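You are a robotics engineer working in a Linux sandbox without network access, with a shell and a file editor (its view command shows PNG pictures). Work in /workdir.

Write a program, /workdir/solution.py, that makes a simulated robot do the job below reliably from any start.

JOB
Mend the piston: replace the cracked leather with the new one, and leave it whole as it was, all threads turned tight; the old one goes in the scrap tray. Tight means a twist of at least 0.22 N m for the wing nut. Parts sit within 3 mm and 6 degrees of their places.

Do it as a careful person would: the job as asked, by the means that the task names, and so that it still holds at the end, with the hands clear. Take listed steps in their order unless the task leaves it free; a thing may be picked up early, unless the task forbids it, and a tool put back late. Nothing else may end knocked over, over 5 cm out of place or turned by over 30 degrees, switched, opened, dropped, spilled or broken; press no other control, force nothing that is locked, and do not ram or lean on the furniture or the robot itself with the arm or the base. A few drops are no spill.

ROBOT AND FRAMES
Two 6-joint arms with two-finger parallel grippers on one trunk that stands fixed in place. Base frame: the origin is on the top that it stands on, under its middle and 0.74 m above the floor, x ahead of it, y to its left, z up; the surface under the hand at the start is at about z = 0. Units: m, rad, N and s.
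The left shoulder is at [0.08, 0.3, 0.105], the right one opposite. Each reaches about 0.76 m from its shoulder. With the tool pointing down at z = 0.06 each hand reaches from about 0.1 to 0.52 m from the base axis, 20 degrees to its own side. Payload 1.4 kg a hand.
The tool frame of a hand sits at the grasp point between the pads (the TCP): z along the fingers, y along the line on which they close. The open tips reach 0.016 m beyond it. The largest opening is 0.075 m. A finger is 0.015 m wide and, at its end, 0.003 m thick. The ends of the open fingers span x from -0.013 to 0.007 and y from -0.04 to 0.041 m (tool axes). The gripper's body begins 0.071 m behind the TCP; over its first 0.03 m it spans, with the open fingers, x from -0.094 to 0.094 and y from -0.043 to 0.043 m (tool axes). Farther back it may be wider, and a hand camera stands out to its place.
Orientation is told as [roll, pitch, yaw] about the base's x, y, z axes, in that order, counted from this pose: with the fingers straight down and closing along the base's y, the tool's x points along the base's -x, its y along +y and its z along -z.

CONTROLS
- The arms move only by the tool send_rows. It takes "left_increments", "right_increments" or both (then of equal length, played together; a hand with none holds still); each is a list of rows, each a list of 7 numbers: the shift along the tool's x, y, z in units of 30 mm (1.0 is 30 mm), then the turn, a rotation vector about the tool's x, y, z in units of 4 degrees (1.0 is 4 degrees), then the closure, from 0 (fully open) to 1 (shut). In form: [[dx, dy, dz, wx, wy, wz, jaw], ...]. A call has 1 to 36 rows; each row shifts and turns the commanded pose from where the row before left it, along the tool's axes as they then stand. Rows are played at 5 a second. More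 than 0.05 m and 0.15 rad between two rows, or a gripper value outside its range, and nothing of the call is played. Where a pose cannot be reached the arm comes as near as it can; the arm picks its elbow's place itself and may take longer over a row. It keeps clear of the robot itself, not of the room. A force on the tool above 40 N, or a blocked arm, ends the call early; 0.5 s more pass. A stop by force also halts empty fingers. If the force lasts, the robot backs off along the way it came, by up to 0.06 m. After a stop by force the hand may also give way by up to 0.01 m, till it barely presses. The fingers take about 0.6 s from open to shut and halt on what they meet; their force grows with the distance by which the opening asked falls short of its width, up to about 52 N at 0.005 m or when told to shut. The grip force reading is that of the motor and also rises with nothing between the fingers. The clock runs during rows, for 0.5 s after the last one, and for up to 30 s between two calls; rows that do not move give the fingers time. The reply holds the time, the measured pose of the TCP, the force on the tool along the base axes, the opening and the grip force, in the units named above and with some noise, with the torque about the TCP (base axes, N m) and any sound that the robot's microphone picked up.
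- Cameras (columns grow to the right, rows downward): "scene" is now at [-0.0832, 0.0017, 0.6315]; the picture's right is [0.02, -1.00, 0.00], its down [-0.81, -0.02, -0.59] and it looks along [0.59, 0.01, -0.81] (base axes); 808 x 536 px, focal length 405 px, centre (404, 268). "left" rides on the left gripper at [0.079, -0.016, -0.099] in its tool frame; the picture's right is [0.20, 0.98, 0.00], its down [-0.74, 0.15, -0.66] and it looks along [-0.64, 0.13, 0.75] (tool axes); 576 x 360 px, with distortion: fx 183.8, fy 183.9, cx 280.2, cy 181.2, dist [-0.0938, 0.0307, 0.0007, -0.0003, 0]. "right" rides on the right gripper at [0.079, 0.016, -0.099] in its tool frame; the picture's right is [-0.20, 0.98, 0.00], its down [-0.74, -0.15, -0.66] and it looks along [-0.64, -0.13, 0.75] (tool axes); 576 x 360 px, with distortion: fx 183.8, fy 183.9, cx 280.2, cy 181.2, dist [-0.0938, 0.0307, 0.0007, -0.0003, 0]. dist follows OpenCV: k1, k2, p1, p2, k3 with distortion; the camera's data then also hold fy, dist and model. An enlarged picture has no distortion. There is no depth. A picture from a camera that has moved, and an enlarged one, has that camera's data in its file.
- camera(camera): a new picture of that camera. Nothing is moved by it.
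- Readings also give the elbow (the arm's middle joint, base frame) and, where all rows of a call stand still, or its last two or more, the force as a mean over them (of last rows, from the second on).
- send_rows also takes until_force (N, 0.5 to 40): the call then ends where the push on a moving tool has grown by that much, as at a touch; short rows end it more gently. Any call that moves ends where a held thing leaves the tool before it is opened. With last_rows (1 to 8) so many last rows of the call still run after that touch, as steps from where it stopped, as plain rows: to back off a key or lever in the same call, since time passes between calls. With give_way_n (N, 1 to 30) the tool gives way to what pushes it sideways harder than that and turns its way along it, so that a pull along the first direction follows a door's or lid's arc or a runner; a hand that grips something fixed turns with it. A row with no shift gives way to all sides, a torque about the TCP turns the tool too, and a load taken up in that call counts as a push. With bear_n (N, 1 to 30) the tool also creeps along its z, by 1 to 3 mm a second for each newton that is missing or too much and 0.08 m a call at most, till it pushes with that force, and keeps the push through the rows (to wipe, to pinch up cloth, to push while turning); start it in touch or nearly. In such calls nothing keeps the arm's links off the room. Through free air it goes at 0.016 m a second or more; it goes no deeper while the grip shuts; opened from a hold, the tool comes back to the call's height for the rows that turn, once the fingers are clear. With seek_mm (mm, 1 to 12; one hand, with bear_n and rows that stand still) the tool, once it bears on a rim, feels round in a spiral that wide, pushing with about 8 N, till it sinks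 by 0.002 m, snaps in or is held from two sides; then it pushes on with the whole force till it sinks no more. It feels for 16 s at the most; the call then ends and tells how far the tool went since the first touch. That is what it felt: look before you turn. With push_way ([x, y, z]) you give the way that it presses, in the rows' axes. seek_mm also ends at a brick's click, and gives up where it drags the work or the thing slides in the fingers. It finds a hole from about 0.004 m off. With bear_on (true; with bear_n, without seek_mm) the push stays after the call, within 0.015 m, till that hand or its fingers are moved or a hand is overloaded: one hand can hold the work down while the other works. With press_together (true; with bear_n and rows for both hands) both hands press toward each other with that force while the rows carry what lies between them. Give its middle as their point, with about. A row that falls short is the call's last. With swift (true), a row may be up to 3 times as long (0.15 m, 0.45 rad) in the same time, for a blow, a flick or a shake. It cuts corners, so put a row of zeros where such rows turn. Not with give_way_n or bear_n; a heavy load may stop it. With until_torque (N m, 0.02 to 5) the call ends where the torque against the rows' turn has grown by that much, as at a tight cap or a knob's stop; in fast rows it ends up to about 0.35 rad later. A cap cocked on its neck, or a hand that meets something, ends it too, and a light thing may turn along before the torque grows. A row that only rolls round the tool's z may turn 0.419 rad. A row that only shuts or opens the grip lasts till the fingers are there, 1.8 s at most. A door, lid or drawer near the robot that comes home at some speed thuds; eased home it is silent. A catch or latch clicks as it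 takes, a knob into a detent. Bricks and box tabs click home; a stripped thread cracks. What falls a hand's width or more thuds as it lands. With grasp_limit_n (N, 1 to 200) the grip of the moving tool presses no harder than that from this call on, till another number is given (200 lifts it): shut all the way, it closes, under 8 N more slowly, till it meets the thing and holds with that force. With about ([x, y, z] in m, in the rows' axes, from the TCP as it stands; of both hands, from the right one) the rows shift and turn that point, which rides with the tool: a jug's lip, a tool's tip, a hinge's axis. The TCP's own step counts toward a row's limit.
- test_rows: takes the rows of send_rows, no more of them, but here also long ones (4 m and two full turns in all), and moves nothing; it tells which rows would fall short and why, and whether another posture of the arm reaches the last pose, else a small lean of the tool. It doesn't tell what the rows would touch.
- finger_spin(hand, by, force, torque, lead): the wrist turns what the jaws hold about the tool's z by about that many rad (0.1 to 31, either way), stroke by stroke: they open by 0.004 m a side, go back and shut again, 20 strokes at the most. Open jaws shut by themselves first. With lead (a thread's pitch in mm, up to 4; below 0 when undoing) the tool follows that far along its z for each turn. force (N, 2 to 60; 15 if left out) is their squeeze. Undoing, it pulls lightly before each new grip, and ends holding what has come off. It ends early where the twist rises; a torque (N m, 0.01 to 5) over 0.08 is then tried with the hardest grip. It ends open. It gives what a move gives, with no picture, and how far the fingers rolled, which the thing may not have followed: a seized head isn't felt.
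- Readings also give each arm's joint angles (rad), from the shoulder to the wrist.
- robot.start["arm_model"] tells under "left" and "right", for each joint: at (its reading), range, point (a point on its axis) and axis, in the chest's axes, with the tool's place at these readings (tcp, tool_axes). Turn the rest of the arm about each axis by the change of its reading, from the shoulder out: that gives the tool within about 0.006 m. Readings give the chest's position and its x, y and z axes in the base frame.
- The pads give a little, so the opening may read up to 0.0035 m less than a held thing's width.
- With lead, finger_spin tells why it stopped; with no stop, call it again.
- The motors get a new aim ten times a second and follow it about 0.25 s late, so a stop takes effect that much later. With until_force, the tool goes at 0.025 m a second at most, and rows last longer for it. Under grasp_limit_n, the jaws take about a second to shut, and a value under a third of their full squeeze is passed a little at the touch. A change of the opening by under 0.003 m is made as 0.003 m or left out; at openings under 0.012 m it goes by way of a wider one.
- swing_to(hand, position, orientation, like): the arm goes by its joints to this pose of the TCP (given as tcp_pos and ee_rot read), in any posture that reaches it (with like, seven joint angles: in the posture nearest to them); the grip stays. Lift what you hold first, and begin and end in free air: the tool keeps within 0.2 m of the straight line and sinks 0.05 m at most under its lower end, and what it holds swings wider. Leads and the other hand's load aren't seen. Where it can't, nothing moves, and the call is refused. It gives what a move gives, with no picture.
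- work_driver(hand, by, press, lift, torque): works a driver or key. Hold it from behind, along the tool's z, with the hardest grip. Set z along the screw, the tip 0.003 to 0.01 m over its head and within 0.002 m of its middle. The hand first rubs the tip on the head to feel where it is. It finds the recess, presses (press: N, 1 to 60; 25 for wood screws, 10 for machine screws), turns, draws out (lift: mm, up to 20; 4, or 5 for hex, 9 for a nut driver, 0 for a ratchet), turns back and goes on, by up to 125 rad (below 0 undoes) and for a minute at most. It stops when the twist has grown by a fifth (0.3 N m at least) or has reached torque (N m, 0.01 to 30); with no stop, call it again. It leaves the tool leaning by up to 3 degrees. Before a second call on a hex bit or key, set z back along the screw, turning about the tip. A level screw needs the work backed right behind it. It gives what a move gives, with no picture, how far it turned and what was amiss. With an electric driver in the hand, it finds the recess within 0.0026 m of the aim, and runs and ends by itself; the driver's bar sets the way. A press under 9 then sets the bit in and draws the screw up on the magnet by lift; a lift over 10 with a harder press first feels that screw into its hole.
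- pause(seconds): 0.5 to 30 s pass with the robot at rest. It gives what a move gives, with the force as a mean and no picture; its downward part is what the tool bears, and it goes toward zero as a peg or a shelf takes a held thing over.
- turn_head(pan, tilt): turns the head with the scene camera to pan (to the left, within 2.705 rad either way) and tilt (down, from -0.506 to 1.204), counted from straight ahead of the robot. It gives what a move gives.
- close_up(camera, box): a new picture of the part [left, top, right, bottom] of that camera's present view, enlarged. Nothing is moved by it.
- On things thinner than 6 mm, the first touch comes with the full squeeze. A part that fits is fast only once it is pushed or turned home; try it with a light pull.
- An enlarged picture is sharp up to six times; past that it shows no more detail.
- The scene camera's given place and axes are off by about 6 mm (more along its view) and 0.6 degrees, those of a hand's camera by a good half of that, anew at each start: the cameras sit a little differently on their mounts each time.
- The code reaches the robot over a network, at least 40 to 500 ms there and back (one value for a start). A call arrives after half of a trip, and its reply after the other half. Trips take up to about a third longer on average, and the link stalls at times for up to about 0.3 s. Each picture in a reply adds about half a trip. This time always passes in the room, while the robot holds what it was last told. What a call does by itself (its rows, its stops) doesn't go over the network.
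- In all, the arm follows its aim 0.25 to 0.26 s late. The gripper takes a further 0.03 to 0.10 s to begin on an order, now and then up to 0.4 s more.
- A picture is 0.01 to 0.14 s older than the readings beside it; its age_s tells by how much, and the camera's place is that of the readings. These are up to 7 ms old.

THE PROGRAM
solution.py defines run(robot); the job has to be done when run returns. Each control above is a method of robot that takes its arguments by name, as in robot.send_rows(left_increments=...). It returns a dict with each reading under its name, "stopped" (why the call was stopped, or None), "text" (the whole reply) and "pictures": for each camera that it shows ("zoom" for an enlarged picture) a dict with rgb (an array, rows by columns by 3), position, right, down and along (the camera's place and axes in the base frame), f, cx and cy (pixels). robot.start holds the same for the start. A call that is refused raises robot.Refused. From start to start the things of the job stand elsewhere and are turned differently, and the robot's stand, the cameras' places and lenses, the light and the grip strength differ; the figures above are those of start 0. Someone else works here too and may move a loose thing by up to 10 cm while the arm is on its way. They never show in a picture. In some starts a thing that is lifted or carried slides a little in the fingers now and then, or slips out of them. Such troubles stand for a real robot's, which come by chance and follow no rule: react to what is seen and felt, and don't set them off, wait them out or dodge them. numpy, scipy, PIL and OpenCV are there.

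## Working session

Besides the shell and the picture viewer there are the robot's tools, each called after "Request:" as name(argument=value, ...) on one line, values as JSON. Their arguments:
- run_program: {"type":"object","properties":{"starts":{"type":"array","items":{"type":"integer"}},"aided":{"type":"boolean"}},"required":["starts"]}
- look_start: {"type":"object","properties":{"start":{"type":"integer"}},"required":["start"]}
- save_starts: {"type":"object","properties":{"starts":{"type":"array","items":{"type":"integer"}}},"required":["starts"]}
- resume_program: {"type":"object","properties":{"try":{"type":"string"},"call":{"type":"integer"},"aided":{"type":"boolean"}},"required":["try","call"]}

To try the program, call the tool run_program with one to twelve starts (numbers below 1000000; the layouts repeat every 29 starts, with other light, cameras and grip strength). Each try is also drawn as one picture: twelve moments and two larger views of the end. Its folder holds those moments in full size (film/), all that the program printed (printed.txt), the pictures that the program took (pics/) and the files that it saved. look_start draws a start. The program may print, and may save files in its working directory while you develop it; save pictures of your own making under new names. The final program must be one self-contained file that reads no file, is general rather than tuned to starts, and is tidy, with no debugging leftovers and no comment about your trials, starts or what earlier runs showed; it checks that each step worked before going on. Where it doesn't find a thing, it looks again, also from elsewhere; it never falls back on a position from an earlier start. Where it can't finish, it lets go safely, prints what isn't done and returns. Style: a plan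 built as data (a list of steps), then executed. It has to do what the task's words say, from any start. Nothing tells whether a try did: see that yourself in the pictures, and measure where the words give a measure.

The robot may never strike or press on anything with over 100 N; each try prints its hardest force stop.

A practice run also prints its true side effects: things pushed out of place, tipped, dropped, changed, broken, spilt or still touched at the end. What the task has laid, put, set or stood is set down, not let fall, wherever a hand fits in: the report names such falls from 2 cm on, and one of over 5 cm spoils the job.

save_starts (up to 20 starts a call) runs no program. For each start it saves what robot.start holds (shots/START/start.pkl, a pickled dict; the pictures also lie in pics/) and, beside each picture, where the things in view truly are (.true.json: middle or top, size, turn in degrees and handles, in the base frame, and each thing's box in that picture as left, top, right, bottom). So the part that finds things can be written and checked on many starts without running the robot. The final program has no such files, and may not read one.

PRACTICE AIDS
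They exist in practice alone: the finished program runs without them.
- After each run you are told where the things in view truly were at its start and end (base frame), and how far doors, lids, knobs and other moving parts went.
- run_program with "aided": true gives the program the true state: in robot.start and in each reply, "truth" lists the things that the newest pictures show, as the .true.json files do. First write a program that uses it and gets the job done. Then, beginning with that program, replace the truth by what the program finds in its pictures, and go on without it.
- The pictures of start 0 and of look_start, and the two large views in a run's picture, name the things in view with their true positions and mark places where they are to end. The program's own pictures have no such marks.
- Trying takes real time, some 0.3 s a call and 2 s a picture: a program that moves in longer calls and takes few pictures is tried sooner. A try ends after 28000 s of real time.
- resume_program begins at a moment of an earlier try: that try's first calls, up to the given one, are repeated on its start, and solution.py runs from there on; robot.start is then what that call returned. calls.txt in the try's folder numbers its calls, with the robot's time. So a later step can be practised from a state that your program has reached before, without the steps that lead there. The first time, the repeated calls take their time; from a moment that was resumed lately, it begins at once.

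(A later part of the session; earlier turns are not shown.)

```bash
cd /workdir/dev; cat c2_vision.py; cat t_on.py; cat inj3.py; cat dbg2.py
```

```text
# ---------------------------------------------------------------- seeing

class Shape:
    """Edge model, in mm: turned profiles (radius, height), a pair of flat wings, free lines."""
    CELL = 0.1
    WING = 2.0

    def __init__(self, profiles=(), wing=None, lines=(), step=1.2):
        self.profiles = [np.array(p, float) for p in profiles]
        self.round = wing is None and not lines
        self.step = step
        self.solid = self._raster(self.profiles)
        self.wing = None if wing is None else self._raster([np.array(wing, float)])
        lines = list(lines)
        if wing is not None:
            lines += [[(side * r, face * self.WING, z) for r, z in wing] for side in (-1, 1) for face in (-1, 1)]
        edges = [self._line(a, b) for line in lines for a, b in zip(line, line[1:])]
        edges += [self._circle(r, z) for p in self.profiles for r, z in p if r > 0]
        self.fixed = np.vstack(edges)

    def _raster(self, polygons):
        cells = np.zeros((1800, 320), np.uint8)
        for polygon in polygons:
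            cv2.fillPoly(cells, [np.round((polygon + [0, 1]) / self.CELL).astype(np.int32)], 1)
        return cv2.erode(cells, np.ones((5, 5), np.uint8)) > 0

    def _line(self, a, b):
        a, b = np.array(a, float), np.array(b, float)
        n = max(2, int(norm(b - a) / self.step))
        return np.c_[a + np.outer((np.arange(n) + 0.5) / n, b - a), np.tile(unit(b - a), (n, 1))]

    def _circle(self, r, z):
        t = np.linspace(0, 2 * np.pi, max(30, int(2 * np.pi * r / self.step)), endpoint=False)
        return np.c_[r * np.cos(t), r * np.sin(t), z + 0 * t, -np.sin(t), np.cos(t), 0 * t]

    def _outlines(self, eye):
        distance, bearing = np.hypot(*eye[:2]), np.arctan2(eye[1], eye[0])
        for profile in self.profiles:
            for (r0, z0), (r1, z1) in zip(profile, profile[1:]):
                if z1 - z0 > 1.5:
                    cosine = (r0 + (r1 - r0) / (z1 - z0) * (eye[2] - z0)) / max(distance, 1e-6)
                    if abs(cosine) < 1:
                        for t in (bearing + np.arccos(cosine), bearing - np.arccos(cosine)):
                            yield self._line((r0 * np.cos(t), r0 * np.sin(t), z0), (r1 * np.cos(t), r1 * np.sin(t), z1))

    def _radius(self, x, y):
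        return np.hypot(x, y)

    def _inside(self, cells, r, z):
        return cells[np.clip(((z + 1) / self.CELL).astype(int), 0, cells.shape[0] - 1),
                     np.clip((r / self.CELL).astype(int), 0, cells.shape[1] - 1)]

    def hides(self, points, eye):
        """Which of the points (m, own frame) lie behind this shape, as seen from eye."""
        reach = np.r_[np.arange(0.5, 8, 0.5), np.arange(8, 90, 1.5)]
        x, y, z = np.moveaxis(points[:, None] / MM + unit(eye - points)[:, None] * reach[:, None], 2, 0)
        hit = self._inside(self.solid, self._radius(x, y), z)
        if self.wing is not None:
            hit |= (abs(y) < self.WING - 0.2) & self._inside(self.wing, abs(x), z)
        return hit.any(1)

    def edges(self, eye):
        """Points (m) and directions of the edges that show from eye."""
        edges = np.vstack([self.fixed, *self._outlines(eye / MM)])
        edges = edges[~self.hides(edges[:, :3] * MM, eye)]
        return edges[:, :3] * MM, edges[:, 3:]


class Basin(Shape):
    """A profile that runs round a rectangle instead of an axis; core is half its length and width."""

    def __init__(self, profile, core, step):
        self.core = np.array(core)
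        super().__init__([profile], step=step)
        self.round = False

    def _circle(self, r, z):
        corners = [(*(self.core * signs + r * np.array([np.cos(t), np.sin(t)])), z)
                   for k, signs in enumerate([(1, 1), (-1, 1), (-1, -1), (1, -1)]) for t in np.linspace(k, k + 1, 4) * np.pi / 2]
        return np.vstack([self._line(a, b) for a, b in zip(corners, corners[1:] + corners[:1])])

    def _outlines(self, eye):
        return []

    def _radius(self, x, y):
        return np.hypot(np.maximum(abs(x) - self.core[0], 0), np.maximum(abs(y) - self.core[1], 0))


class View:
    """A picture with its camera; the camera's z looks along, x is right and y is down."""

    def __init__(self, picture, shift=0.0):
        axes = np.array([picture["right"], picture["down"], picture["along"]], float).T
        self.camera = Pose(np.array(picture["position"]) + shift, Rotation.from_matrix(axes).as_matrix())
        self.f, self.centre = picture["f"], np.array([picture["cx"], picture["cy"]]) - 0.5
        self.dist = picture.get("dist", (0, 0))
        self.rgb = np.asarray(picture["rgb"])
        self.size = np.array(self.rgb.shape[1::-1])
        self.image = cv2.GaussianBlur(self.rgb.astype(np.float32), (0, 0), 0.8)
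        self.covers = []
        self._directions = None

    def project(self, points):
        v = self.camera.inverse()(points)
        flat = v[..., :2] / np.maximum(v[..., 2:], 1e-3)
        r2 = np.minimum((flat ** 2).sum(-1, keepdims=True), 6)
        return self.centre + self.f * flat * (1 + self.dist[0] * r2 + self.dist[1] * r2 ** 2)

    def shows(self, pixels, margin=4):
        return ((pixels > margin) & (pixels < self.size - 1 - margin)).all(-1)

    def sample(self, pixels):
        pixels = pixels.astype(np.float32)
        return cv2.remap(self.image, pixels[..., 0], pixels[..., 1], cv2.INTER_LINEAR, borderMode=cv2.BORDER_REPLICATE)

    def warmth(self, points):
        """How much redder the picture is at these points than on the whole."""
        here, whole = [np.median(colours.reshape(-1, 3), 0) + 4 for colours in (self.sample(self.project(points)[None]), self.image[::8, ::8])]
        return float(np.log(here[0] / here[2] * whole[2] / whole[0]))

    def directions(self):
        """Per pixel, the direction of the edge there as a doubled angle, weighted by its clearness."""
        if self._directions is None:
            image = cv2.GaussianBlur(np.sqrt(self.image + 4), (0, 0), 0.7)
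            gx, gy = cv2.Sobel(image, cv2.CV_32F, 1, 0) / 8, cv2.Sobel(image, cv2.CV_32F, 0, 1) / 8
            xx, yy, xy = (gx * gx).sum(2), (gy * gy).sum(2), (gx * gy).sum(2)
            total = xx + yy + 0.12 ** 2
            self._directions = cv2.GaussianBlur(np.dstack([(xx - yy) / total, 2 * xy / total]), (0, 0), 1.5)
        return self._directions

    def outline(self, shape, pose):
        """The shape's edges that show here: their points in space, pixels and pixel normals."""
        points, tangents = shape.edges(pose.inverse()(self.camera.p))
        points, tangents = pose(points), tangents @ pose.R.T
        pixels = self.project(points)
        keep = self.shows(pixels)
        for cover, at in self.covers:
            keep &= ~cover.hides(at.inverse()(points), at.inverse()(self.camera.p))
        points, pixels = points[keep], pixels[keep]
        along = unit(self.project(points + tangents[keep] * 1e-4) - pixels)
        return points, pixels, np.c_[-along[:, 1], along[:, 0]]

    def match(self, pixels, normals, reach):
        """How far along each normal the nearest edge of the picture lies, and how clear it is."""
        steps = np.arange(-np.ceil(2 * reach) - 1, np.ceil(2 * reach) + 1.1, 0.5)
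        line = pixels[:, None] + normals[:, None] * steps[:, None]
        across = np.c_[normals[:, 1], -normals[:, 0]][:, None]
        colours = sum(self.sample(line + across * k) for k in (-2, 0, 2)) / 3
        slope = np.linalg.norm(colours[:, 2:] - colours[:, :-2], axis=2)
        a, b, c = slope[:, :-2], slope[:, 1:-1], slope[:, 2:]
        strength = np.where((b >= c) & (b > a), b, 0) / (2 * np.sqrt(colours[:, 2:-2].mean(2) + 4))
        best = (strength / (strength + 0.3) * np.exp(-0.5 * (steps[2:-2] / reach) ** 2)).argmax(1)
        pick = np.arange(len(best)), best
        fine = np.clip(0.5 * (a - c)[pick] / np.minimum((a - 2 * b + c)[pick], -1e-6), -0.5, 0.5)
        return steps[2:-2][best] + 0.5 * fine, np.clip((strength[pick] - 0.08) / 0.2, 0, 1)

    def all_round(self, shape, pose):
        """Whether the shape's edges agree with the picture in every direction, and not just along straight lines."""
        _, pixels, normals = self.outline(shape, pose)
        miss, clear = self.match(pixels, normals, 1.2)
        ways = np.arange(8) * np.pi / 8
        weights = (normals @ [np.cos(ways), np.sin(ways)]) ** 4
        return ((clear * (abs(miss) < 1)) @ weights).min() > 0.18 * weights.sum(0).mean()


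def search(view, shape, guesses, reach, depths=(0,)):
    """Slide each guess over the picture by up to reach; gives (score, pose), best first."""
    field, found = view.directions(), []
    for guess in guesses:
        points, _, normals = view.outline(shape, guess)
        if len(points) < max(20, len(shape.fixed) / 10):
            continue
        sight = points.mean(0) - view.camera.p
        doubled = np.c_[normals[:, 0] ** 2 - normals[:, 1] ** 2, 2 * normals[:, 0] * normals[:, 1]]
        for depth in depths:
            back = unit(sight) * depth
            scale = (sight + back) @ view.camera.axis / view.f
            span = int(min(reach / scale, 300)) + 1
            pixels = np.round(view.project(points + back)).astype(int)
            low, high = pixels.min(0), pixels.max(0) + 1
            template = np.zeros((*(high - low)[::-1], 2), np.float32)
            np.add.at(template, tuple((pixels - low).T[::-1]), doubled)
            move = np.array([[1, 0, span - low[0]], [0, 1, span - low[1]]], np.float32)
            window = cv2.warpAffine(field, move, tuple(int(v) for v in high - low + 2 * span), flags=cv2.INTER_NEAREST)
            _, score, _, where = cv2.minMaxLoc(cv2.matchTemplate(window, template, cv2.TM_CCORR))
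            slide = view.camera.R[:, :2] @ (np.array(where) - span) * scale
            found.append((score / len(points), guess.shifted(back + slide)))
    return sorted(found, key=lambda entry: -entry[0])


def refine(views, shape, pose, tilt=10 * DEG, reaches=(5, 3, 2, 1.5, 1.2)):
    """Fit the shape's edges to those of the pictures; gives the share that agrees, and the pose.

    tilt tells how far the axis is expected to differ from that of the given pose."""
    first, share = pose, 0.0
    for reach in reaches:
        outlines = [(view, *view.outline(shape, pose)) for view in views]
        outlines = [entry for entry in outlines if len(entry[1])]
        if sum(len(entry[1]) for entry in outlines) < 20:
            return 0.0, pose
        middle = np.vstack([entry[1] for entry in outlines]).mean(0)
        rows = []
        for view, points, pixels, normals in outlines:
            shift = np.stack([((view.project(points + e * 1e-5) - pixels) * normals).sum(1) for e in np.eye(3)], 1) / 1e-5
            rows.append(np.c_[shift, np.cross(points - middle, shift) @ pose.R, np.c_[view.match(pixels, normals, reach)]])
        rows = np.vstack(rows)
        jacobian, miss, clear = rows[:, :6], rows[:, 6], rows[:, 7]
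        stiff = np.array([1e4, 1e4, 1e4, 10 / tilt ** 2, 10 / tilt ** 2, 1e12 if shape.round else 100])
        pull = stiff * np.r_[0, 0, 0, rotvec(pose.R.T @ first.R)[:2], 0]
        change = np.zeros(6)
        for _ in range(5):
            weighted = jacobian.T * clear / (1 + ((miss - jacobian @ change) / (reach / 2)) ** 2)
            change = np.linalg.solve(weighted @ jacobian + np.diag(stiff), weighted @ miss + pull)
        pose = pose.turned(rotation(pose.R @ change[3:]), middle).shifted(change[:3])
        share = float((clear * (abs(miss - jacobian @ change) < 1)).mean())
    return share, pose


def distinct(found, count, least):
    """The first poses of a search that differ from one another."""
    kept = []
    for _, pose in found:
        if len(kept) < count and all(norm(pose.p - other.p) + 0.03 * norm(pose.R - other.R) > least for other in kept):
            kept.append(pose)
    return kept


def locate(view, shape, guesses, reach, depth, tilt=10 * DEG, rise=np.inf):
    """Find the shape within reach (across the view), depth (along it) and rise (upward) of one of the guesses."""
    def near(poses, across, along):
        found = search(view, shape, poses, across, np.linspace(-along, along, 2 * int(np.ceil(along / 0.005)) + 1))
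        return [(score, pose) for score, pose in found if abs(pose.p[2] - guesses[0].p[2]) < rise]

    def best_of(found):
        poses = [pose for _, pose in found[:2]] + distinct(found, 4, 0.004) + distinct(found, 4, 0.012)
        fits = [refine([view], shape, pose, tilt) for pose in dict.fromkeys(poses)]
        fits += [refine([view], shape, pose, tilt, (8, 6, 5, 4, 3, 2, 1.5, 1.2)) for pose in poses[:1]]
        return max(fits, key=lambda fit: fit[0], default=(0.0, guesses[0]))

    found = near(guesses, reach, depth)
    if reach > 0.015:
        found = near(distinct(found, 5, reach / 3), reach / 2, depth / 2)
    share, pose = best_of(found)
    if len(guesses) > 1 and not shape.round:
        pose = pose.turned(swing(pose.axis, max((guess.axis for guess in guesses), key=pose.axis.dot)), pose.p)
        return best_of(near([pose @ spun(turn) for turn in range(-9, 10, 2)], 0.003, 0.003))
    return share, pose


def grid(middle, reach, spacing):
    """Points on the table, as far from the middle as reach tells for x and y."""
    xs, ys = [np.linspace(m - r, m + r, int(np.ceil(2 * r / spacing - 1e-6)) + 1) for m, r in zip(middle, reach)]
    return np.array([(x, y, 0) for x in xs for y in ys])


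def grounded(view, pose, stance):
    """The pose, moved along the line of sight till it has the stance on the table."""
    eye = view.camera.p
    return Pose(eye + (pose.p - eye) * (eye[2] - stance.p[2]) / (eye[2] - pose.p[2]), stance.R)


def scan(view, shape, stances, middle, reach, spacing):
    """Where the shape may stand on the table around a point; gives poses, the likeliest first."""
    places = grid(middle, reach, spacing)
    places = places[view.shows(view.project(places))]
    rough = [(score, grounded(view, pose, stance)) for stance in stances
             for score, pose in search(view, shape, [stance.shifted(place) for place in places], 0.6 * spacing)]
    kept = distinct(sorted(rough, key=lambda entry: -entry[0]), 16, 0.012)
    fits = [refine([view], shape, pose, 4 * DEG) for _, pose in search(view, shape, kept, 0.008)[:8]]
    return [pose for share, pose in sorted(fits, key=lambda fit: -fit[0]) if share > 0.4]


class Camera:
    """One of the robot's cameras; shift tells how far it sits from where it is said to be."""

    def __init__(self, robot, name):
        self.robot, self.name = robot, name
        self.whole = View(robot.start["pictures"][name])
        self.shift = np.zeros(3)

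    def zoom(self, points, margin):
        """An enlarged picture that holds these points, with a margin (m) around them."""
        whole = self.whole
        pad = margin * whole.f / np.linalg.norm(points - whole.camera.p, axis=1).min()
        pixels = whole.project(points)
        low, high = np.clip([pixels.min(0) - pad, pixels.max(0) + pad], 0, whole.size)
        half = whole.size / 2 * np.clip(((high - low) / whole.size).max(), 1 / 6, 0.9)
        middle = np.clip((low + high) / 2, half, whole.size - half)
        box = [int(round(v)) for v in (*(middle - half), *(middle + half))]
        return View(self.robot.close_up(camera=self.name, box=box)["pictures"]["zoom"], self.shift)


from t_dir import *
import t_dir,collections,time
ORDER=[NEW,SEAT,DISC,WEIGHT,COLLAR]
def test(v,rod,stack,part):
    q0,r0=locate(v,piston_with(*stack).shape,[rod],.012,.012,1*DEG)
    q1,r1=locate(v,piston_with(*stack,part).shape,[rod],.012,.012,1*DEG)
    q,p=locate(v,part.shape,[r1.raised(part.seat)],.004,.003,3*DEG)
    d=r1.inverse()(p.p)-Z*part.seat
    return q0,q1,q,norm(d[:2])*1e3,d[2]*1e3
res=collections.defaultdict(list)
def rodfit(fits): 
    f=[f for f in fits if f[0].startswith('rod')][0]; return Pose(f[2],f[3])
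for f in sorted(glob.glob('/workdir/runs/04[67]*/log.txt'))[::3]:
    d=f[:-8]; prev=None
    for l in open(f):
        m=re.search(r'see (\d+) (\w+) ([\d.]+) at',l)
        if not m: continue
        if prev and prev[1]==m[1] and prev[2].startswith('rod') and m[2] in ('new','seat','disc','weight','collar') and float(m[3])>.6:
            v,fits=load(d,m[1]); k=ORDER.index(N[m[2]]); rod=rodfit(fits)
            res[m[2]+' there'].append(test(v,rod,ORDER[:k],ORDER[k]))
            if k<4: res[ORDER[k+1].name+' absent'].append(test(v,rod,ORDER[:k+1],ORDER[k+1]))
        prev=m
    t_dir._S.clear()
for k,r in res.items():
    r=np.array(r); print('%-20s'%k,len(r),'gain %.2f..%.2f own %.2f..%.2f lat %.1f..%.1f dz %.1f..%.1f'%tuple(x for c in (r[:,1]-r[:,0],r[:,2],r[:,3],r[:,4]) for x in (c.min(),c.max())))
for d,k,stack,part,truth in (('067_start275','059',[PAIR],DISC,0),('067_start272','052',[PAIR],DISC,0),('067_start270','545',[NEW,SEAT],DISC,0),('067_start278','062',[],PAIR,0),('067_start278','062',[],OLD,1),('067_start278','062',[],SEAT,0),
   ('067_start295','059',[],PAIR,1),('067_start295','059',[],OLD,0),('049_start214','072',[],PAIR,1),('049_start211','076',[],PAIR,1),('065_start266','003',[],OLD,1),('065_start266','003',[],PAIR,0),('067_start270','065',[],PAIR,0),('067_start270','065',[],OLD,0),('067_start270','065',[],NEW,0),('067_start270','556',[NEW,SEAT,DISC],WEIGHT,0),('067_start287','039',[PAIR,DISC,WEIGHT],COLLAR,0)):
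    v,fits=load('/workdir/runs/'+d,k); print(d,k,part.name[:14],truth,np.array(test(v,rodfit(fits),stack,part)))


# ======== development only: parts let go on or just above the rod
_rng=[None]; _dropped=[]; _follow3=Arm.follow; _where=[None]
def mark(name):
    f=getattr(Job,name)
    @functools.wraps(f)
    def g(self,*a,**k):
        old=_where[0]; _where[0]=name
        try: return f(self,*a,**k)
        finally: _where[0]=old
    setattr(Job,name,g)
for _name in 'lift_off fit start_nut unscrew go fetch enter touch_down recover park pick_up'.split(): mark(_name)
PLAN=[(w,getattr(Job,f.__name__),*a) for w,f,*a in PLAN]
_P=dict(lift_off=.35,unscrew=.4,fit=.10,enter=.08,touch_down=.05,start_nut=.08)
def follow3(self,path,free=False):
    if _rng[0] is None: _rng[0]=np.random.default_rng(int(abs(self.rest).sum()*1e6))
    r=_rng[0]; part=self.part; key=(part,_where[0]=='lift_off')
    if part and len(path)>3 and len(_dropped)<5 and key not in _dropped and r.random()<_P.get(_where[0],0)*(2 if part is PAIR else 1):
        _dropped.append(key); k=int(r.integers(max(1,len(path)//3),len(path)))
        _follow3(self,path[:k]); log('   DROP',_where[0],part.name,fmt(self.pose@self.held))
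        self.part=None; self.closure=max(0,1-(self.gap+.016)/self.OPEN)
        _follow3(self,path[k:k+1]); self.play([self.command]*2); self.part=part; self.closure=1.0
        self.play([self.command]*4)
        path=path[k:]
    _follow3(self,path,free)
Arm.follow=follow3


# ======== development only
import builtins, pickle, time, traceback, functools
np.set_printoptions(precision=1,suppress=True,linewidth=200)
_log=open('log.txt','w'); SHOTS={}; _n=[0]; _t0=time.time(); _d=[0]; _last={}; _views=[]
def log(*a): builtins.print(' '*_d[0],*a,file=_log,flush=True)
def print(*a): builtins.print(*a); log('!!!',*a)
def fmt(v):
    if isinstance(v,Arm): return v.side
    if isinstance(v,Thing): return v.name
    if isinstance(v,Pose): return 'P%s'%(v.p*1e3).round().astype(int)
    if isinstance(v,np.ndarray): return str((v*1e3).round(1))
    if isinstance(v,float): return '%.4g'%v
    if isinstance(v,tuple): return '('+','.join(fmt(x) for x in v)+')'
    if isinstance(v,(int,bool,type(None))): return str(v)
    return '.'
def trace(cls,names,ret=False):
    for name in names.split():
        def make(f,name):
            @functools.wraps(f)
            def g(self,*a,**k):
                log('>',name,*[fmt(x) for x in a],'t=%.0f/%.0f'%(_last.get('t',0),time.time()-_t0)); _d[0]+=1
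                try: r=f(self,*a,**k)
                finally: _d[0]-=1
                if ret: log('<',name,fmt(r))
                return r
            return g
        setattr(cls,name,make(getattr(cls,name),name))
trace(Job,'survey rake draw_off pick_up set_down park rescue enter lift_off align touch_down fit surround_nut unscrew start_nut tighten strip scrap set_aside recover withdraw go')
trace(Job,'find grasp_nut comes_free free_spot meeting',True)
PLAN=[(w,getattr(Job,f.__name__),*a) for w,f,*a in PLAN]
_read=Arm.read
def read(self,reply):
    _read(self,reply); _last.update(reply); self.reply=reply
    extra=[l for l in reply['text'].split('\n') if not l.startswith(('t:','left_','right_','chest','head','left joints','right joints','stops so far'))]
    if extra and any(extra) and self.side=='left': log('   TEXT',*[e[:200] for e in extra])
Arm.read=read
_follow=Arm.follow
def follow(self,path,free=False):
    _follow(self,path,free); g=self.forward(path[-1])[0]
    log('  mv',self.side[0],len(path),fmt(g),'err',(self.pose(TIP)-g(TIP))*1e3,'%.1f'%(norm(rotvec(g.R.T@self.pose.R))/DEG),'F',np.array(self.reply[self.side+'_contact_force']),'Tz %.2f'%self.torque[2],'gap %.1f'%(self.gap*1e3),'sl %.2f'%min(self.slack(j) for j in path[::3]),*(['B',(self.bias*1e3).round().astype(int),(self.friction*1e3).round().astype(int)] if free else []))
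Arm.follow=follow
_shut=Arm.shut
def shut(self,grip):
    try: _shut(self,grip)
    finally: log('  shut gap %.1f'%(self.gap*1e3),self.reply[self.side+'_gripper_force'])
Arm.shut=shut
_zoom=Camera.zoom
def zoom(self,points,margin):
    v=_zoom(self,points,margin); v.name='%03d'%_n[0]; _n[0]+=1; v.fits=[]
    cv2.imwrite(v.name+'.jpg',v.rgb[...,::-1],[1,93])
    SHOTS[v.name]=dict(position=v.camera.p,right=v.camera.R[:,0],down=v.camera.R[:,1],along=v.camera.R[:,2],f=v.f,cx=v.centre[0]+.5,cy=v.centre[1]+.5,dist=list(v.dist),fits=[])
    return v
Camera.zoom=zoom
def shape_name(s):
    for t in (OLD,NEW,SEAT,PAIR,DISC,WEIGHT,COLLAR,NUT,TRAY,FINGERS,VISE):
        if s is t.shape or s is getattr(t,'gripped',0): return t.name.split()[-1] if t not in (OLD,NEW,PAIR) else {OLD:'old',NEW:'new',PAIR:'pair'}[t]
    return 'rod%d'%len(s.profiles)
_locate=locate
def locate(view,shape,guesses,reach,depth,tilt=10*DEG,rise=np.inf):
    q,p=_locate(view,shape,guesses,reach,depth,tilt,rise); g=guesses[0]; h=.152 if shape_name(shape)[:3]=='rod' else 0
    d=g.raised(h).inverse()@p.raised(h)
    log('  see',view.name,shape_name(shape),'%.2f'%q,'at',p([0,0,h])*1e3,'d',d.p*1e3,'ax',d.axis[:2]/DEG)
    SHOTS[view.name]['fits'].append((shape_name(shape),q,p.p,p.R,view.outline(shape,p)[1].astype(np.float16))); return q,p
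_sb=Job.see_both
def see_both(self,*a):
    r=_sb(self,*a); log('  FOOT',r*1e3); return r
Job.see_both=see_both
_run=run
def run(robot):
    try: _run(robot)
    except Exception: log(traceback.format_exc()); raise
    finally: pickle.dump(SHOTS,open('shots.pkl','wb')); log('END t=%.0f/%.0f'%(_last.get('t',0),time.time()-_t0),'pictures',_n[0])
```

```bash
cd /workdir/dev; sed -n 266,288p c6_job.py; cat resume.py h3.py; cat t_dir.py; cat ed.py; cat lg.sh ctx.sh
```

```text
            return self.unscrew()
        heading = self.heading_at_rod(part, lambda pose, heading: gripping(pose, grip, heading))
        arm.open_fingers(grip.opening)
        self.over_rod(heading)
        clear = gripping(self.rod.raised(ROD_TOP + 0.005), grip, heading)
        if grip.aside:      # both fingers have to go down on one side of the rod
            arm.move(clear, free=True)
            self.see_rod()
        for lift in (0.006, 0, 0):
            arm.move(gripping(self.rod.raised(part.seat + lift), grip, heading), step=0.01, free=True)
            self.see_rod()
            if norm(gripping(self.rod.raised(part.seat), grip, heading)(TIP) - arm.pose(TIP)) < 0.0015:
                break
        with suppress(Trouble):
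            arm.shut(grip)
        if arm.gap > grip.width + grip.give:    # the fingertips have caught the part below
            arm.open_fingers()
            arm.move(arm.pose.shifted(self.rod.axis * 0.002))
        self.seize(arm, part, self.rod.raised(part.seat), grip)
        self.stack.remove(part)
        arm.move(clear, arm.within_reach(clear.shifted(self.rod.axis * 0.02)))
        self.see_held(arm)


def resumed(robot):
    st=dict(robot.pause(seconds=.5)); st['arm_model']={'left': {'at': [0.00855, 0.43197, 0.00017, 1.31388, 1.41424, 1.56434, 0.0096], 'range': [[-2.58309, 3.01942], [-1.53589, 2.05949], [0.0, 0.0], [0.03491, 3.05433], [-1.53589, 1.53589], [0.03491, 3.10669], [-2.05949, 2.05949]], 'point': [[0.06, 0.3, -0.0409], [0.08, 0.2998, 0.0], [0.08, 0.2998, 0.0], [0.1905, 0.2989, 0.2398], [0.4422, 0.2967, 0.2562], [0.4803, 0.2964, 0.1815], [0.4402, 0.2965, 0.1469]], 'axis': [[0.0, 0.0, -1.0], [0.0085, 1.0, 0.0], [0.0, 0.0, 0.0], [0.0085, 1.0, 0.0], [0.0085, 1.0, 0.0], [0.9998, -0.0085, -0.0185], [0.0186, 0.0063, 0.9998]], 'slides': [False, False, False, False, False, False, False], 'tcp': [0.3938, 0.2957, 0.0167], 'tool_axes': [[-0.9998, -0.001, 0.0186], [-0.0011, 1.0, -0.0062], [-0.0186, -0.0063, -0.9998]]}, 'right': {'at': [0.00768, 0.44436, 0.0, 1.28491, 1.42855, 1.56382, 0.01414], 'range': [[-2.58309, 3.01942], [-1.53589, 2.05949], [0.0, 0.0], [0.03491, 3.05433], [-1.53589, 1.53589], [0.03491, 3.10669], [-2.05949, 2.05949]], 'point': [[0.06, -0.3, -0.0409], [0.08, -0.2998, 0.0], [0.08, -0.2998, 0.0], [0.1935, -0.2989, 0.2384], [0.4449, -0.297, 0.259], [0.4832, -0.2967, 0.1844], [0.4431, -0.2968, 0.1497]], 'axis': [[0.0, 0.0, 1.0], [-0.0077, 1.0, 0.0], [0.0, 0.0, 0.0], [-0.0077, 1.0, 0.0], [-0.0077, 1.0, 0.0], [-0.9998, -0.0077, 0.0162], [-0.0163, 0.0069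, -0.9998]], 'slides': [False, False, False, False, False, False, False], 'tcp': [0.397, -0.2956, 0.0195], 'tool_axes': [[-0.9998, 0.0064, 0.0163], [0.0065, 1.0, 0.0068], [-0.0163, 0.0069, -0.9998]]}}
    st['pictures']={c:robot.camera(camera=c)['pictures'][c] for c in ('left','right','scene')}
    robot.start=st
def sync(a,pose):
    r=a.robot.swing_to(hand=a.side,position=[float(v) for v in pose.p],orientation=[float(v) for v in Rotation.from_matrix(pose.R@TOOL_DOWN).as_euler('xyz')])
    a.read(r); a.command=pose; show(a,'sync',pose)

_whole=run
def run(robot):
    resumed(robot)
    def setup(job):
        job.helper,job.main=job.arms
        for pose in scan(job.head.whole, LEAFLET.shape, LEAFLET.stances, (0.45, 0), (0.15, 0.42), 0.06)[:1]:
            job.places[LEAFLET] = grounded(job.head.whole, pose, Pose(R=pose.R))
        job.rod=Pose((.29,-.05,0)); job.stack=[]; job.joined=False
        for t,p in {NEW:(.255,.073),SEAT:(.32,-.443),DISC:(.158,-.482),WEIGHT:(.401,-.342),COLLAR:(.359,-.198),NUT:(.158,-.075)}.items():
            job.places[t]=Pose((*p,0)); job.hints[t]=np.array([*p,0])
        job.places[TRAY]=Pose((.25,-.314,0),rotation(Z*-135*DEG)); job.hints[OLD]=job.rod.p
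        for a in job.arms: a.open_fingers(.075); job.retire(a); job.calibrate(a)
    global ATTEMPTS; ATTEMPTS=3
    PLAN[:]=[('setup',setup)]+[PLAN[k] for k in (7,)]+PLAN[-1:]; _whole(robot)
import pickle,glob,re,sys
exec(''.join(open(f).read() for f in sorted(glob.glob('/workdir/dev/c[1-3]_*.py'))))
np.set_printoptions(precision=2,suppress=True)
N=dict(old=OLD,new=NEW,seat=SEAT,pair=PAIR,disc=DISC,weight=WEIGHT,collar=COLLAR,nut=NUT,tray=TRAY)
_S={}
def load(d,k):
    S=_S.setdefault(d,None) or _S.__setitem__(d,pickle.load(open(d+'/shots.pkl','rb'))) or _S[d]
    return View(dict(S[k],rgb=cv2.imread(d+'/'+k+'.jpg')[...,::-1])),S[k]['fits']
def weakest(v,shape,pose):
    _,px,n=v.outline(shape,pose)
    if len(px)<20: return 0,0
    miss,clear=v.match(px,n,1.2); a=clear*(abs(miss)<1)
    t=np.arange(0,np.pi,np.pi/8); w=(n@np.array([np.cos(t),np.sin(t)]))**4
    return (a@w/w.sum(0)).min(), (a@w).min()/w.sum(0).mean()
if __name__=='__main__':
  rows=[]
  for f in sorted(glob.glob('/workdir/runs/0[45]*/log.txt')):
    d=f[:-8]; infind=False; cur=[]
    for l in open(f):
        if '> find' in l: infind=True; cur=[]
        m=re.search(r'see (\d+) (\w+) ([\d.]+) at',l)
        if infind and m and m[2] in N and m[2]!='tray' and float(m[3])>=.4 and 'new' not in m[2]:
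            v,fits=load(d,m[1]); name,q,p,R,_=fits[0]; a,b=weakest(v,N[name].shape,Pose(p,R))
            rows.append((d[-12:],m[1],name,q,a,b,p))
        if '< find' in l or '!!!' in l: infind=False
  pickle.dump(rows,open('/tmp/rows.pkl','wb')); print(len(rows))
  import matplotlib
import sys
def sub(f,a,b,n=1):
    s=open('/workdir/dev/'+f).read(); assert s.count(a)>=1,(f,a[:60]); assert n==0 or s.count(a)==n,(f,s.count(a),a[:60]); open('/workdir/dev/'+f,'w').write(s.replace(a,b))
def cut(f,a,b,new):
    s=open('/workdir/dev/'+f).read(); i=s.index(a); j=s.index(b,i+1) if b else len(s); open('/workdir/dev/'+f,'w').write(s[:i]+new+s[j:])
#!/bin/bash
# lg.sh run from to [exclude]
sed -n "/$2/,/$3/p" /workdir/runs/*$1/log.txt | cut -c1-200 | sed 's/^ *//;s/ B \[.*//;s/ sl .*//;s/ Tz [^ ]*//;s/  */ /g;s/\[ /[/g;s/While trying to //;s/ t=.*//' | grep -v "${4:-ZZZ}"
#!/bin/bash
# ctx.sh run pattern before after [nth]
sed 's/^ *//;s/ B \[.*//;s/ sl .*//;s/ Tz [^ ]*//;s/  */ /g;s/\[ /[/g;s/While trying to //;s/ t=.*//' /workdir/runs/$1/log.txt | grep -v '^> go\|^> free_spot' | cut -c1-140 > /tmp/ctx.txt
n=$(grep -n "$2" /tmp/ctx.txt | sed -n "${5:-1}p" | cut -d: -f1)
sed -n "$((n-$3)),$((n+$4))p" /tmp/ctx.txt; echo =====
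```

```bash
cd /workdir/runs; for d in 067_*; do echo "== $d"; cut -c1-150 $d/printed.txt | uniq -c | head -14; grep -n DROP $d/log.txt | cut -c1-100; done
```

```text
== 067_start270
      1 While trying to set the collar aside: the fingers did not close on the part.
      1 While trying to pull the cracked leather off the valve seat: the valve seat in the cracked leather slipped from the fingers.
      1 While trying to put the cracked leather in the scrap tray: the cracked leather is not where it was expected.
      1 While trying to fit the new leather: stopped in row 5 (left hand): the arm was blocked (forearm on something outside); the commanded pose is now the m
      1 While trying to fit the valve disc: the valve disc slipped from the fingers.
      1 While trying to fit the valve weight: the valve weight slipped from the fingers.
      1 While trying to start the wing nut on its thread: the wing nut did not take the thread.
      3 While trying to start the wing nut on its thread: the hand met something.
      1 The piston is mended.
294:      DROP lift_off valve seat in the cracked leather P[295 145 170]
1118:     DROP fit valve seat P[289 146  90]
1156:       DROP touch_down valve disc P[292 148 171]
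1206:       DROP touch_down valve weight P[288 147 157]
1392:     DROP start_nut wing nut P[291 145 153]
== 067_start272
      1 While trying to set the valve disc aside: the valve disc slipped from the fingers.
      7 While trying to set the valve disc aside: the fingers did not close on the part.
      1 Not done: set the valve disc aside; pull the cracked leather off the valve seat; set the valve seat aside; put the cracked leather in the scrap tray; 
242:      DROP lift_off valve disc P[291 147 170]
== 067_start275
      1 While trying to set the valve weight aside: the valve weight slipped from the fingers.
      1 While trying to set the valve disc aside: the valve disc slipped from the fingers.
      7 While trying to set the valve disc aside: the fingers did not close on the part.
      1 Not done: set the valve disc aside; pull the cracked leather off the valve seat; set the valve seat aside; put the cracked leather in the scrap tray; 
213:      DROP lift_off valve weight P[291 139 174]
265:      DROP lift_off valve disc P[288 138 174]
== 067_start278
      1 While trying to pull the cracked leather off the valve seat: the valve seat in the cracked leather slipped from the fingers.
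      7 While trying to pull the cracked leather off the valve seat: the fingers did not close on the part.
      1 Not done: pull the cracked leather off the valve seat; set the valve seat aside; put the cracked leather in the scrap tray; fit the new leather; fit t
284:      DROP lift_off valve seat in the cracked leather P[195 159 166]
== 067_start281
      1 While trying to set the collar aside: the collar slipped from the fingers.
      1 The piston is mended.
185:      DROP lift_off collar P[288 157 146]
607:     DROP fit valve weight P[287 157 121]
== 067_start284
      1 While trying to pull the cracked leather off the valve seat: the valve seat in the cracked leather is not seen in the hand.
      8 While trying to put the cracked leather in the scrap tray: the cracked leather is nowhere to be seen.
      1 Not done: put the cracked leather in the scrap tray; fit the new leather; fit the valve seat; fit the valve disc; fit the valve weight; fit the collar
275:      DROP lift_off valve seat in the cracked leather P[290 149 126]
== 067_start287
      1 While trying to set the collar aside: the collar slipped from the fingers.
      7 While trying to set the collar aside: the collar is nowhere to be seen.
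      1 Not done: set the collar aside; set the valve weight aside; set the valve disc aside; pull the cracked leather off the valve seat; set the valve seat 
183:      DROP lift_off collar P[241 148 169]
== 067_start295
      1 While trying to pull the cracked leather off the valve seat: the valve seat in the cracked leather slipped from the fingers.
      8 While trying to put the cracked leather in the scrap tray: no free spot on the table.
      1 Not done: put the cracked leather in the scrap tray; fit the new leather; fit the valve seat; fit the valve disc; fit the valve weight; fit the collar
284:      DROP lift_off valve seat in the cracked leather P[292 -53 147]
```

```bash
cd /workdir/dev; mkdir -p bak/o; cp c[1-6]_*.py bak/o/; grep -l "does not sit" /workdir/runs/*/printed.txt | wc -l; grep -h "not seen on the rod" /workdir/runs/0[4-6]*/printed.txt | sort | uniq -c; ls -d /workdir/runs/0[4-6]*/ | while read d; do [ -f $d/shots.pkl ] && basename $d | cut -c1-3; done | uniq -c | tr '\n' ' '; echo; ./ctx.sh 067_start295 "no free spot" 45 1 | grep -v '^mv' | cut -c1-110; nproc
```

```text
0
     12 045       8 046      12 047       4 048       2 049       1 052       1 053       1 054       8 055       1 056       1 057       1 058       1 059       1 060       1 065       1 066       8 067 
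see 064 pair 0.81 at [296.1 -50. 181.6] d [-0.1 -0.5 -0.5] ax [0. -0.3]
see 064 seat 0.70 at [296.5 -49.9 184.4] d [0.2 -0.6 -0.6] ax [-0.1 -0.2]
> meeting 0
< meeting (P[360 -40 140],-0,0)
see 065 pair 0.79 at [361.5 -37.9 145.3] d [-0.2 2.2 -2.4] ax [0. -0.]
see 065 seat 0.71 at [361.9 -40.8 145.2] d [0.2 2.1 -2.6] ax [-0.1 0. ]
see 066 pair 0.64 at [344.6 -32.9 156.8] d [-16.7 11.7 -5.1] ax [-0.2 3.3]
see 067 pair 0.61 at [345.3 -33.3 156.7] d [0.7 -0.2 0.4] ax [-0.3 0.9]
see 068 pair 0.58 at [345.1 -32.9 156.1] d [-0.3 -0.5 -0.4] ax [-0.1 0.2]
shut gap 54.9 21.2
> draw_off .
shut gap 49.0 10.9
see 069 pair 0.57 at [358.2 -37.1 145.8] d [0.3 -0.4 -0.2] ax [-0.1 0.2]
see 069 pair 0.31 at [379.2 -41. 145. ] d [-10. -1.8 -5.1] ax [8.5 1.7]
see 069 seat 0.90 at [358.2 -40.1 145.8] d [0.2 -0.3 -0.2] ax [-0.1 0.2]
> set_aside valve seat
> park right right
< free_spot P[175 -460 33]
see 070 seat 0.90 at [179.2 -462.7 37.7] d [-0.7 -1.2 2.4] ax [0. -0.]
> set_down right P[176 -459 31]
see 071 seat 0.88 at [178.5 -457.9 1.7] d [-0.5 2.4 -0.6] ax [1.2 -1. ]
> scrap
> park left right
!!! put the cracked leather in the scrap tray: no free spot on the table.
> recover
=====
2
```

```bash
cd /workdir/dev; ./ctx.sh 067_start284 "DROP" 2 22
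```

```text
shut gap 46.7 48.7
mv l 11 P[286 151 156] err [0.2 -0.3 2.9] 0.4 F [-1.8 1.5 -3.1] gap 46.7
DROP lift_off valve seat in the cracked leather P[290 149 126]
mv l 1 P[286 151 161] err [2.3 -2.7 4.4] 1.1 F [0.3 0.6 0.2] gap 62.7
mv l 12 P[286 151 215] err [1.8 -0.4 -49.2] 7.9 F [-0.1 0.8 -37.3] gap 9.1
see 057 pair 0.12 at [289.7 138.4 129. ] d [7.2 -9.2 -2.9] ax [-1. 2.2]
see 057 pair 0.14 at [301.8 141.4 152.4] d [5.7 0.1 8.3] ax [9.3 -0.4]
see 057 seat 0.15 at [292.6 137.7 136. ] d [9.1 -8.1 1.4] ax [-1.4 4.1]
see 057 seat 0.26 at [296.7 145.8 136.6] d [-11.2 0.9 2.8] ax [11.1 -0. ]
!!! pull the cracked leather off the valve seat: the valve seat in the cracked leather is not seen in the hand.
> recover
mv l 4 P[289 150 193] err [-7.3 5.2 -55.8] 9.7 F [-0.7 2. -1.3] gap 71.8
> strip
> find valve seat in the cracked leather
TEXT stopped in row 8 (left hand): the force on the tool passed its limit at 47 N (the readings are from after the stop); the commanded pose
mv l 12 P[250 389 160] err [2.4 1.8 3.1] 0.9 F [1. -1.4 -1.3] gap 71.8
see 061 pair 0.41 at [315.4 159.6 55.5] d [-3.1 1.2 -5.5] ax [-1.6 0.6]
see 062 pair 0.88 at [289.4 148.6 58.9] d [-35.6 -14.5 42.7] ax [1.7 1.1]
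see 064 pair 0.41 at [315.4 159.6 55.5] d [-2.8 1.1 -4.8] ax [-1.1 0.4]
see 065 pair 0.87 at [289.5 148.7 58.9] d [-36.1 -14.1 43.5] ax [1.5 2.1]
see 070 pair 0.49 at [385.4 -191.8 -10.3] d [-5.6 -23.3 0. ] ax [-0.2 0.1]
see 071 pair 0.32 at [310.7 -144.5 83.3] d [8.5 11.1 0.1] ax [-0.1 0.1]
see 075 pair 0.48 at [389.1 -191. -7. ] d [-20.4 -24.4 -0. ] ax [-0.1 -0. ]
see 077 pair 0.52 at [404.2 606.5 58.4] d [-1.1 0.5 -0.1] ax [0. -0.]
see 078 pair 0.51 at [349.7 566.8 30.7] d [19.2 -9.7 13. ] ax [-0.3 0.8]
=====
```

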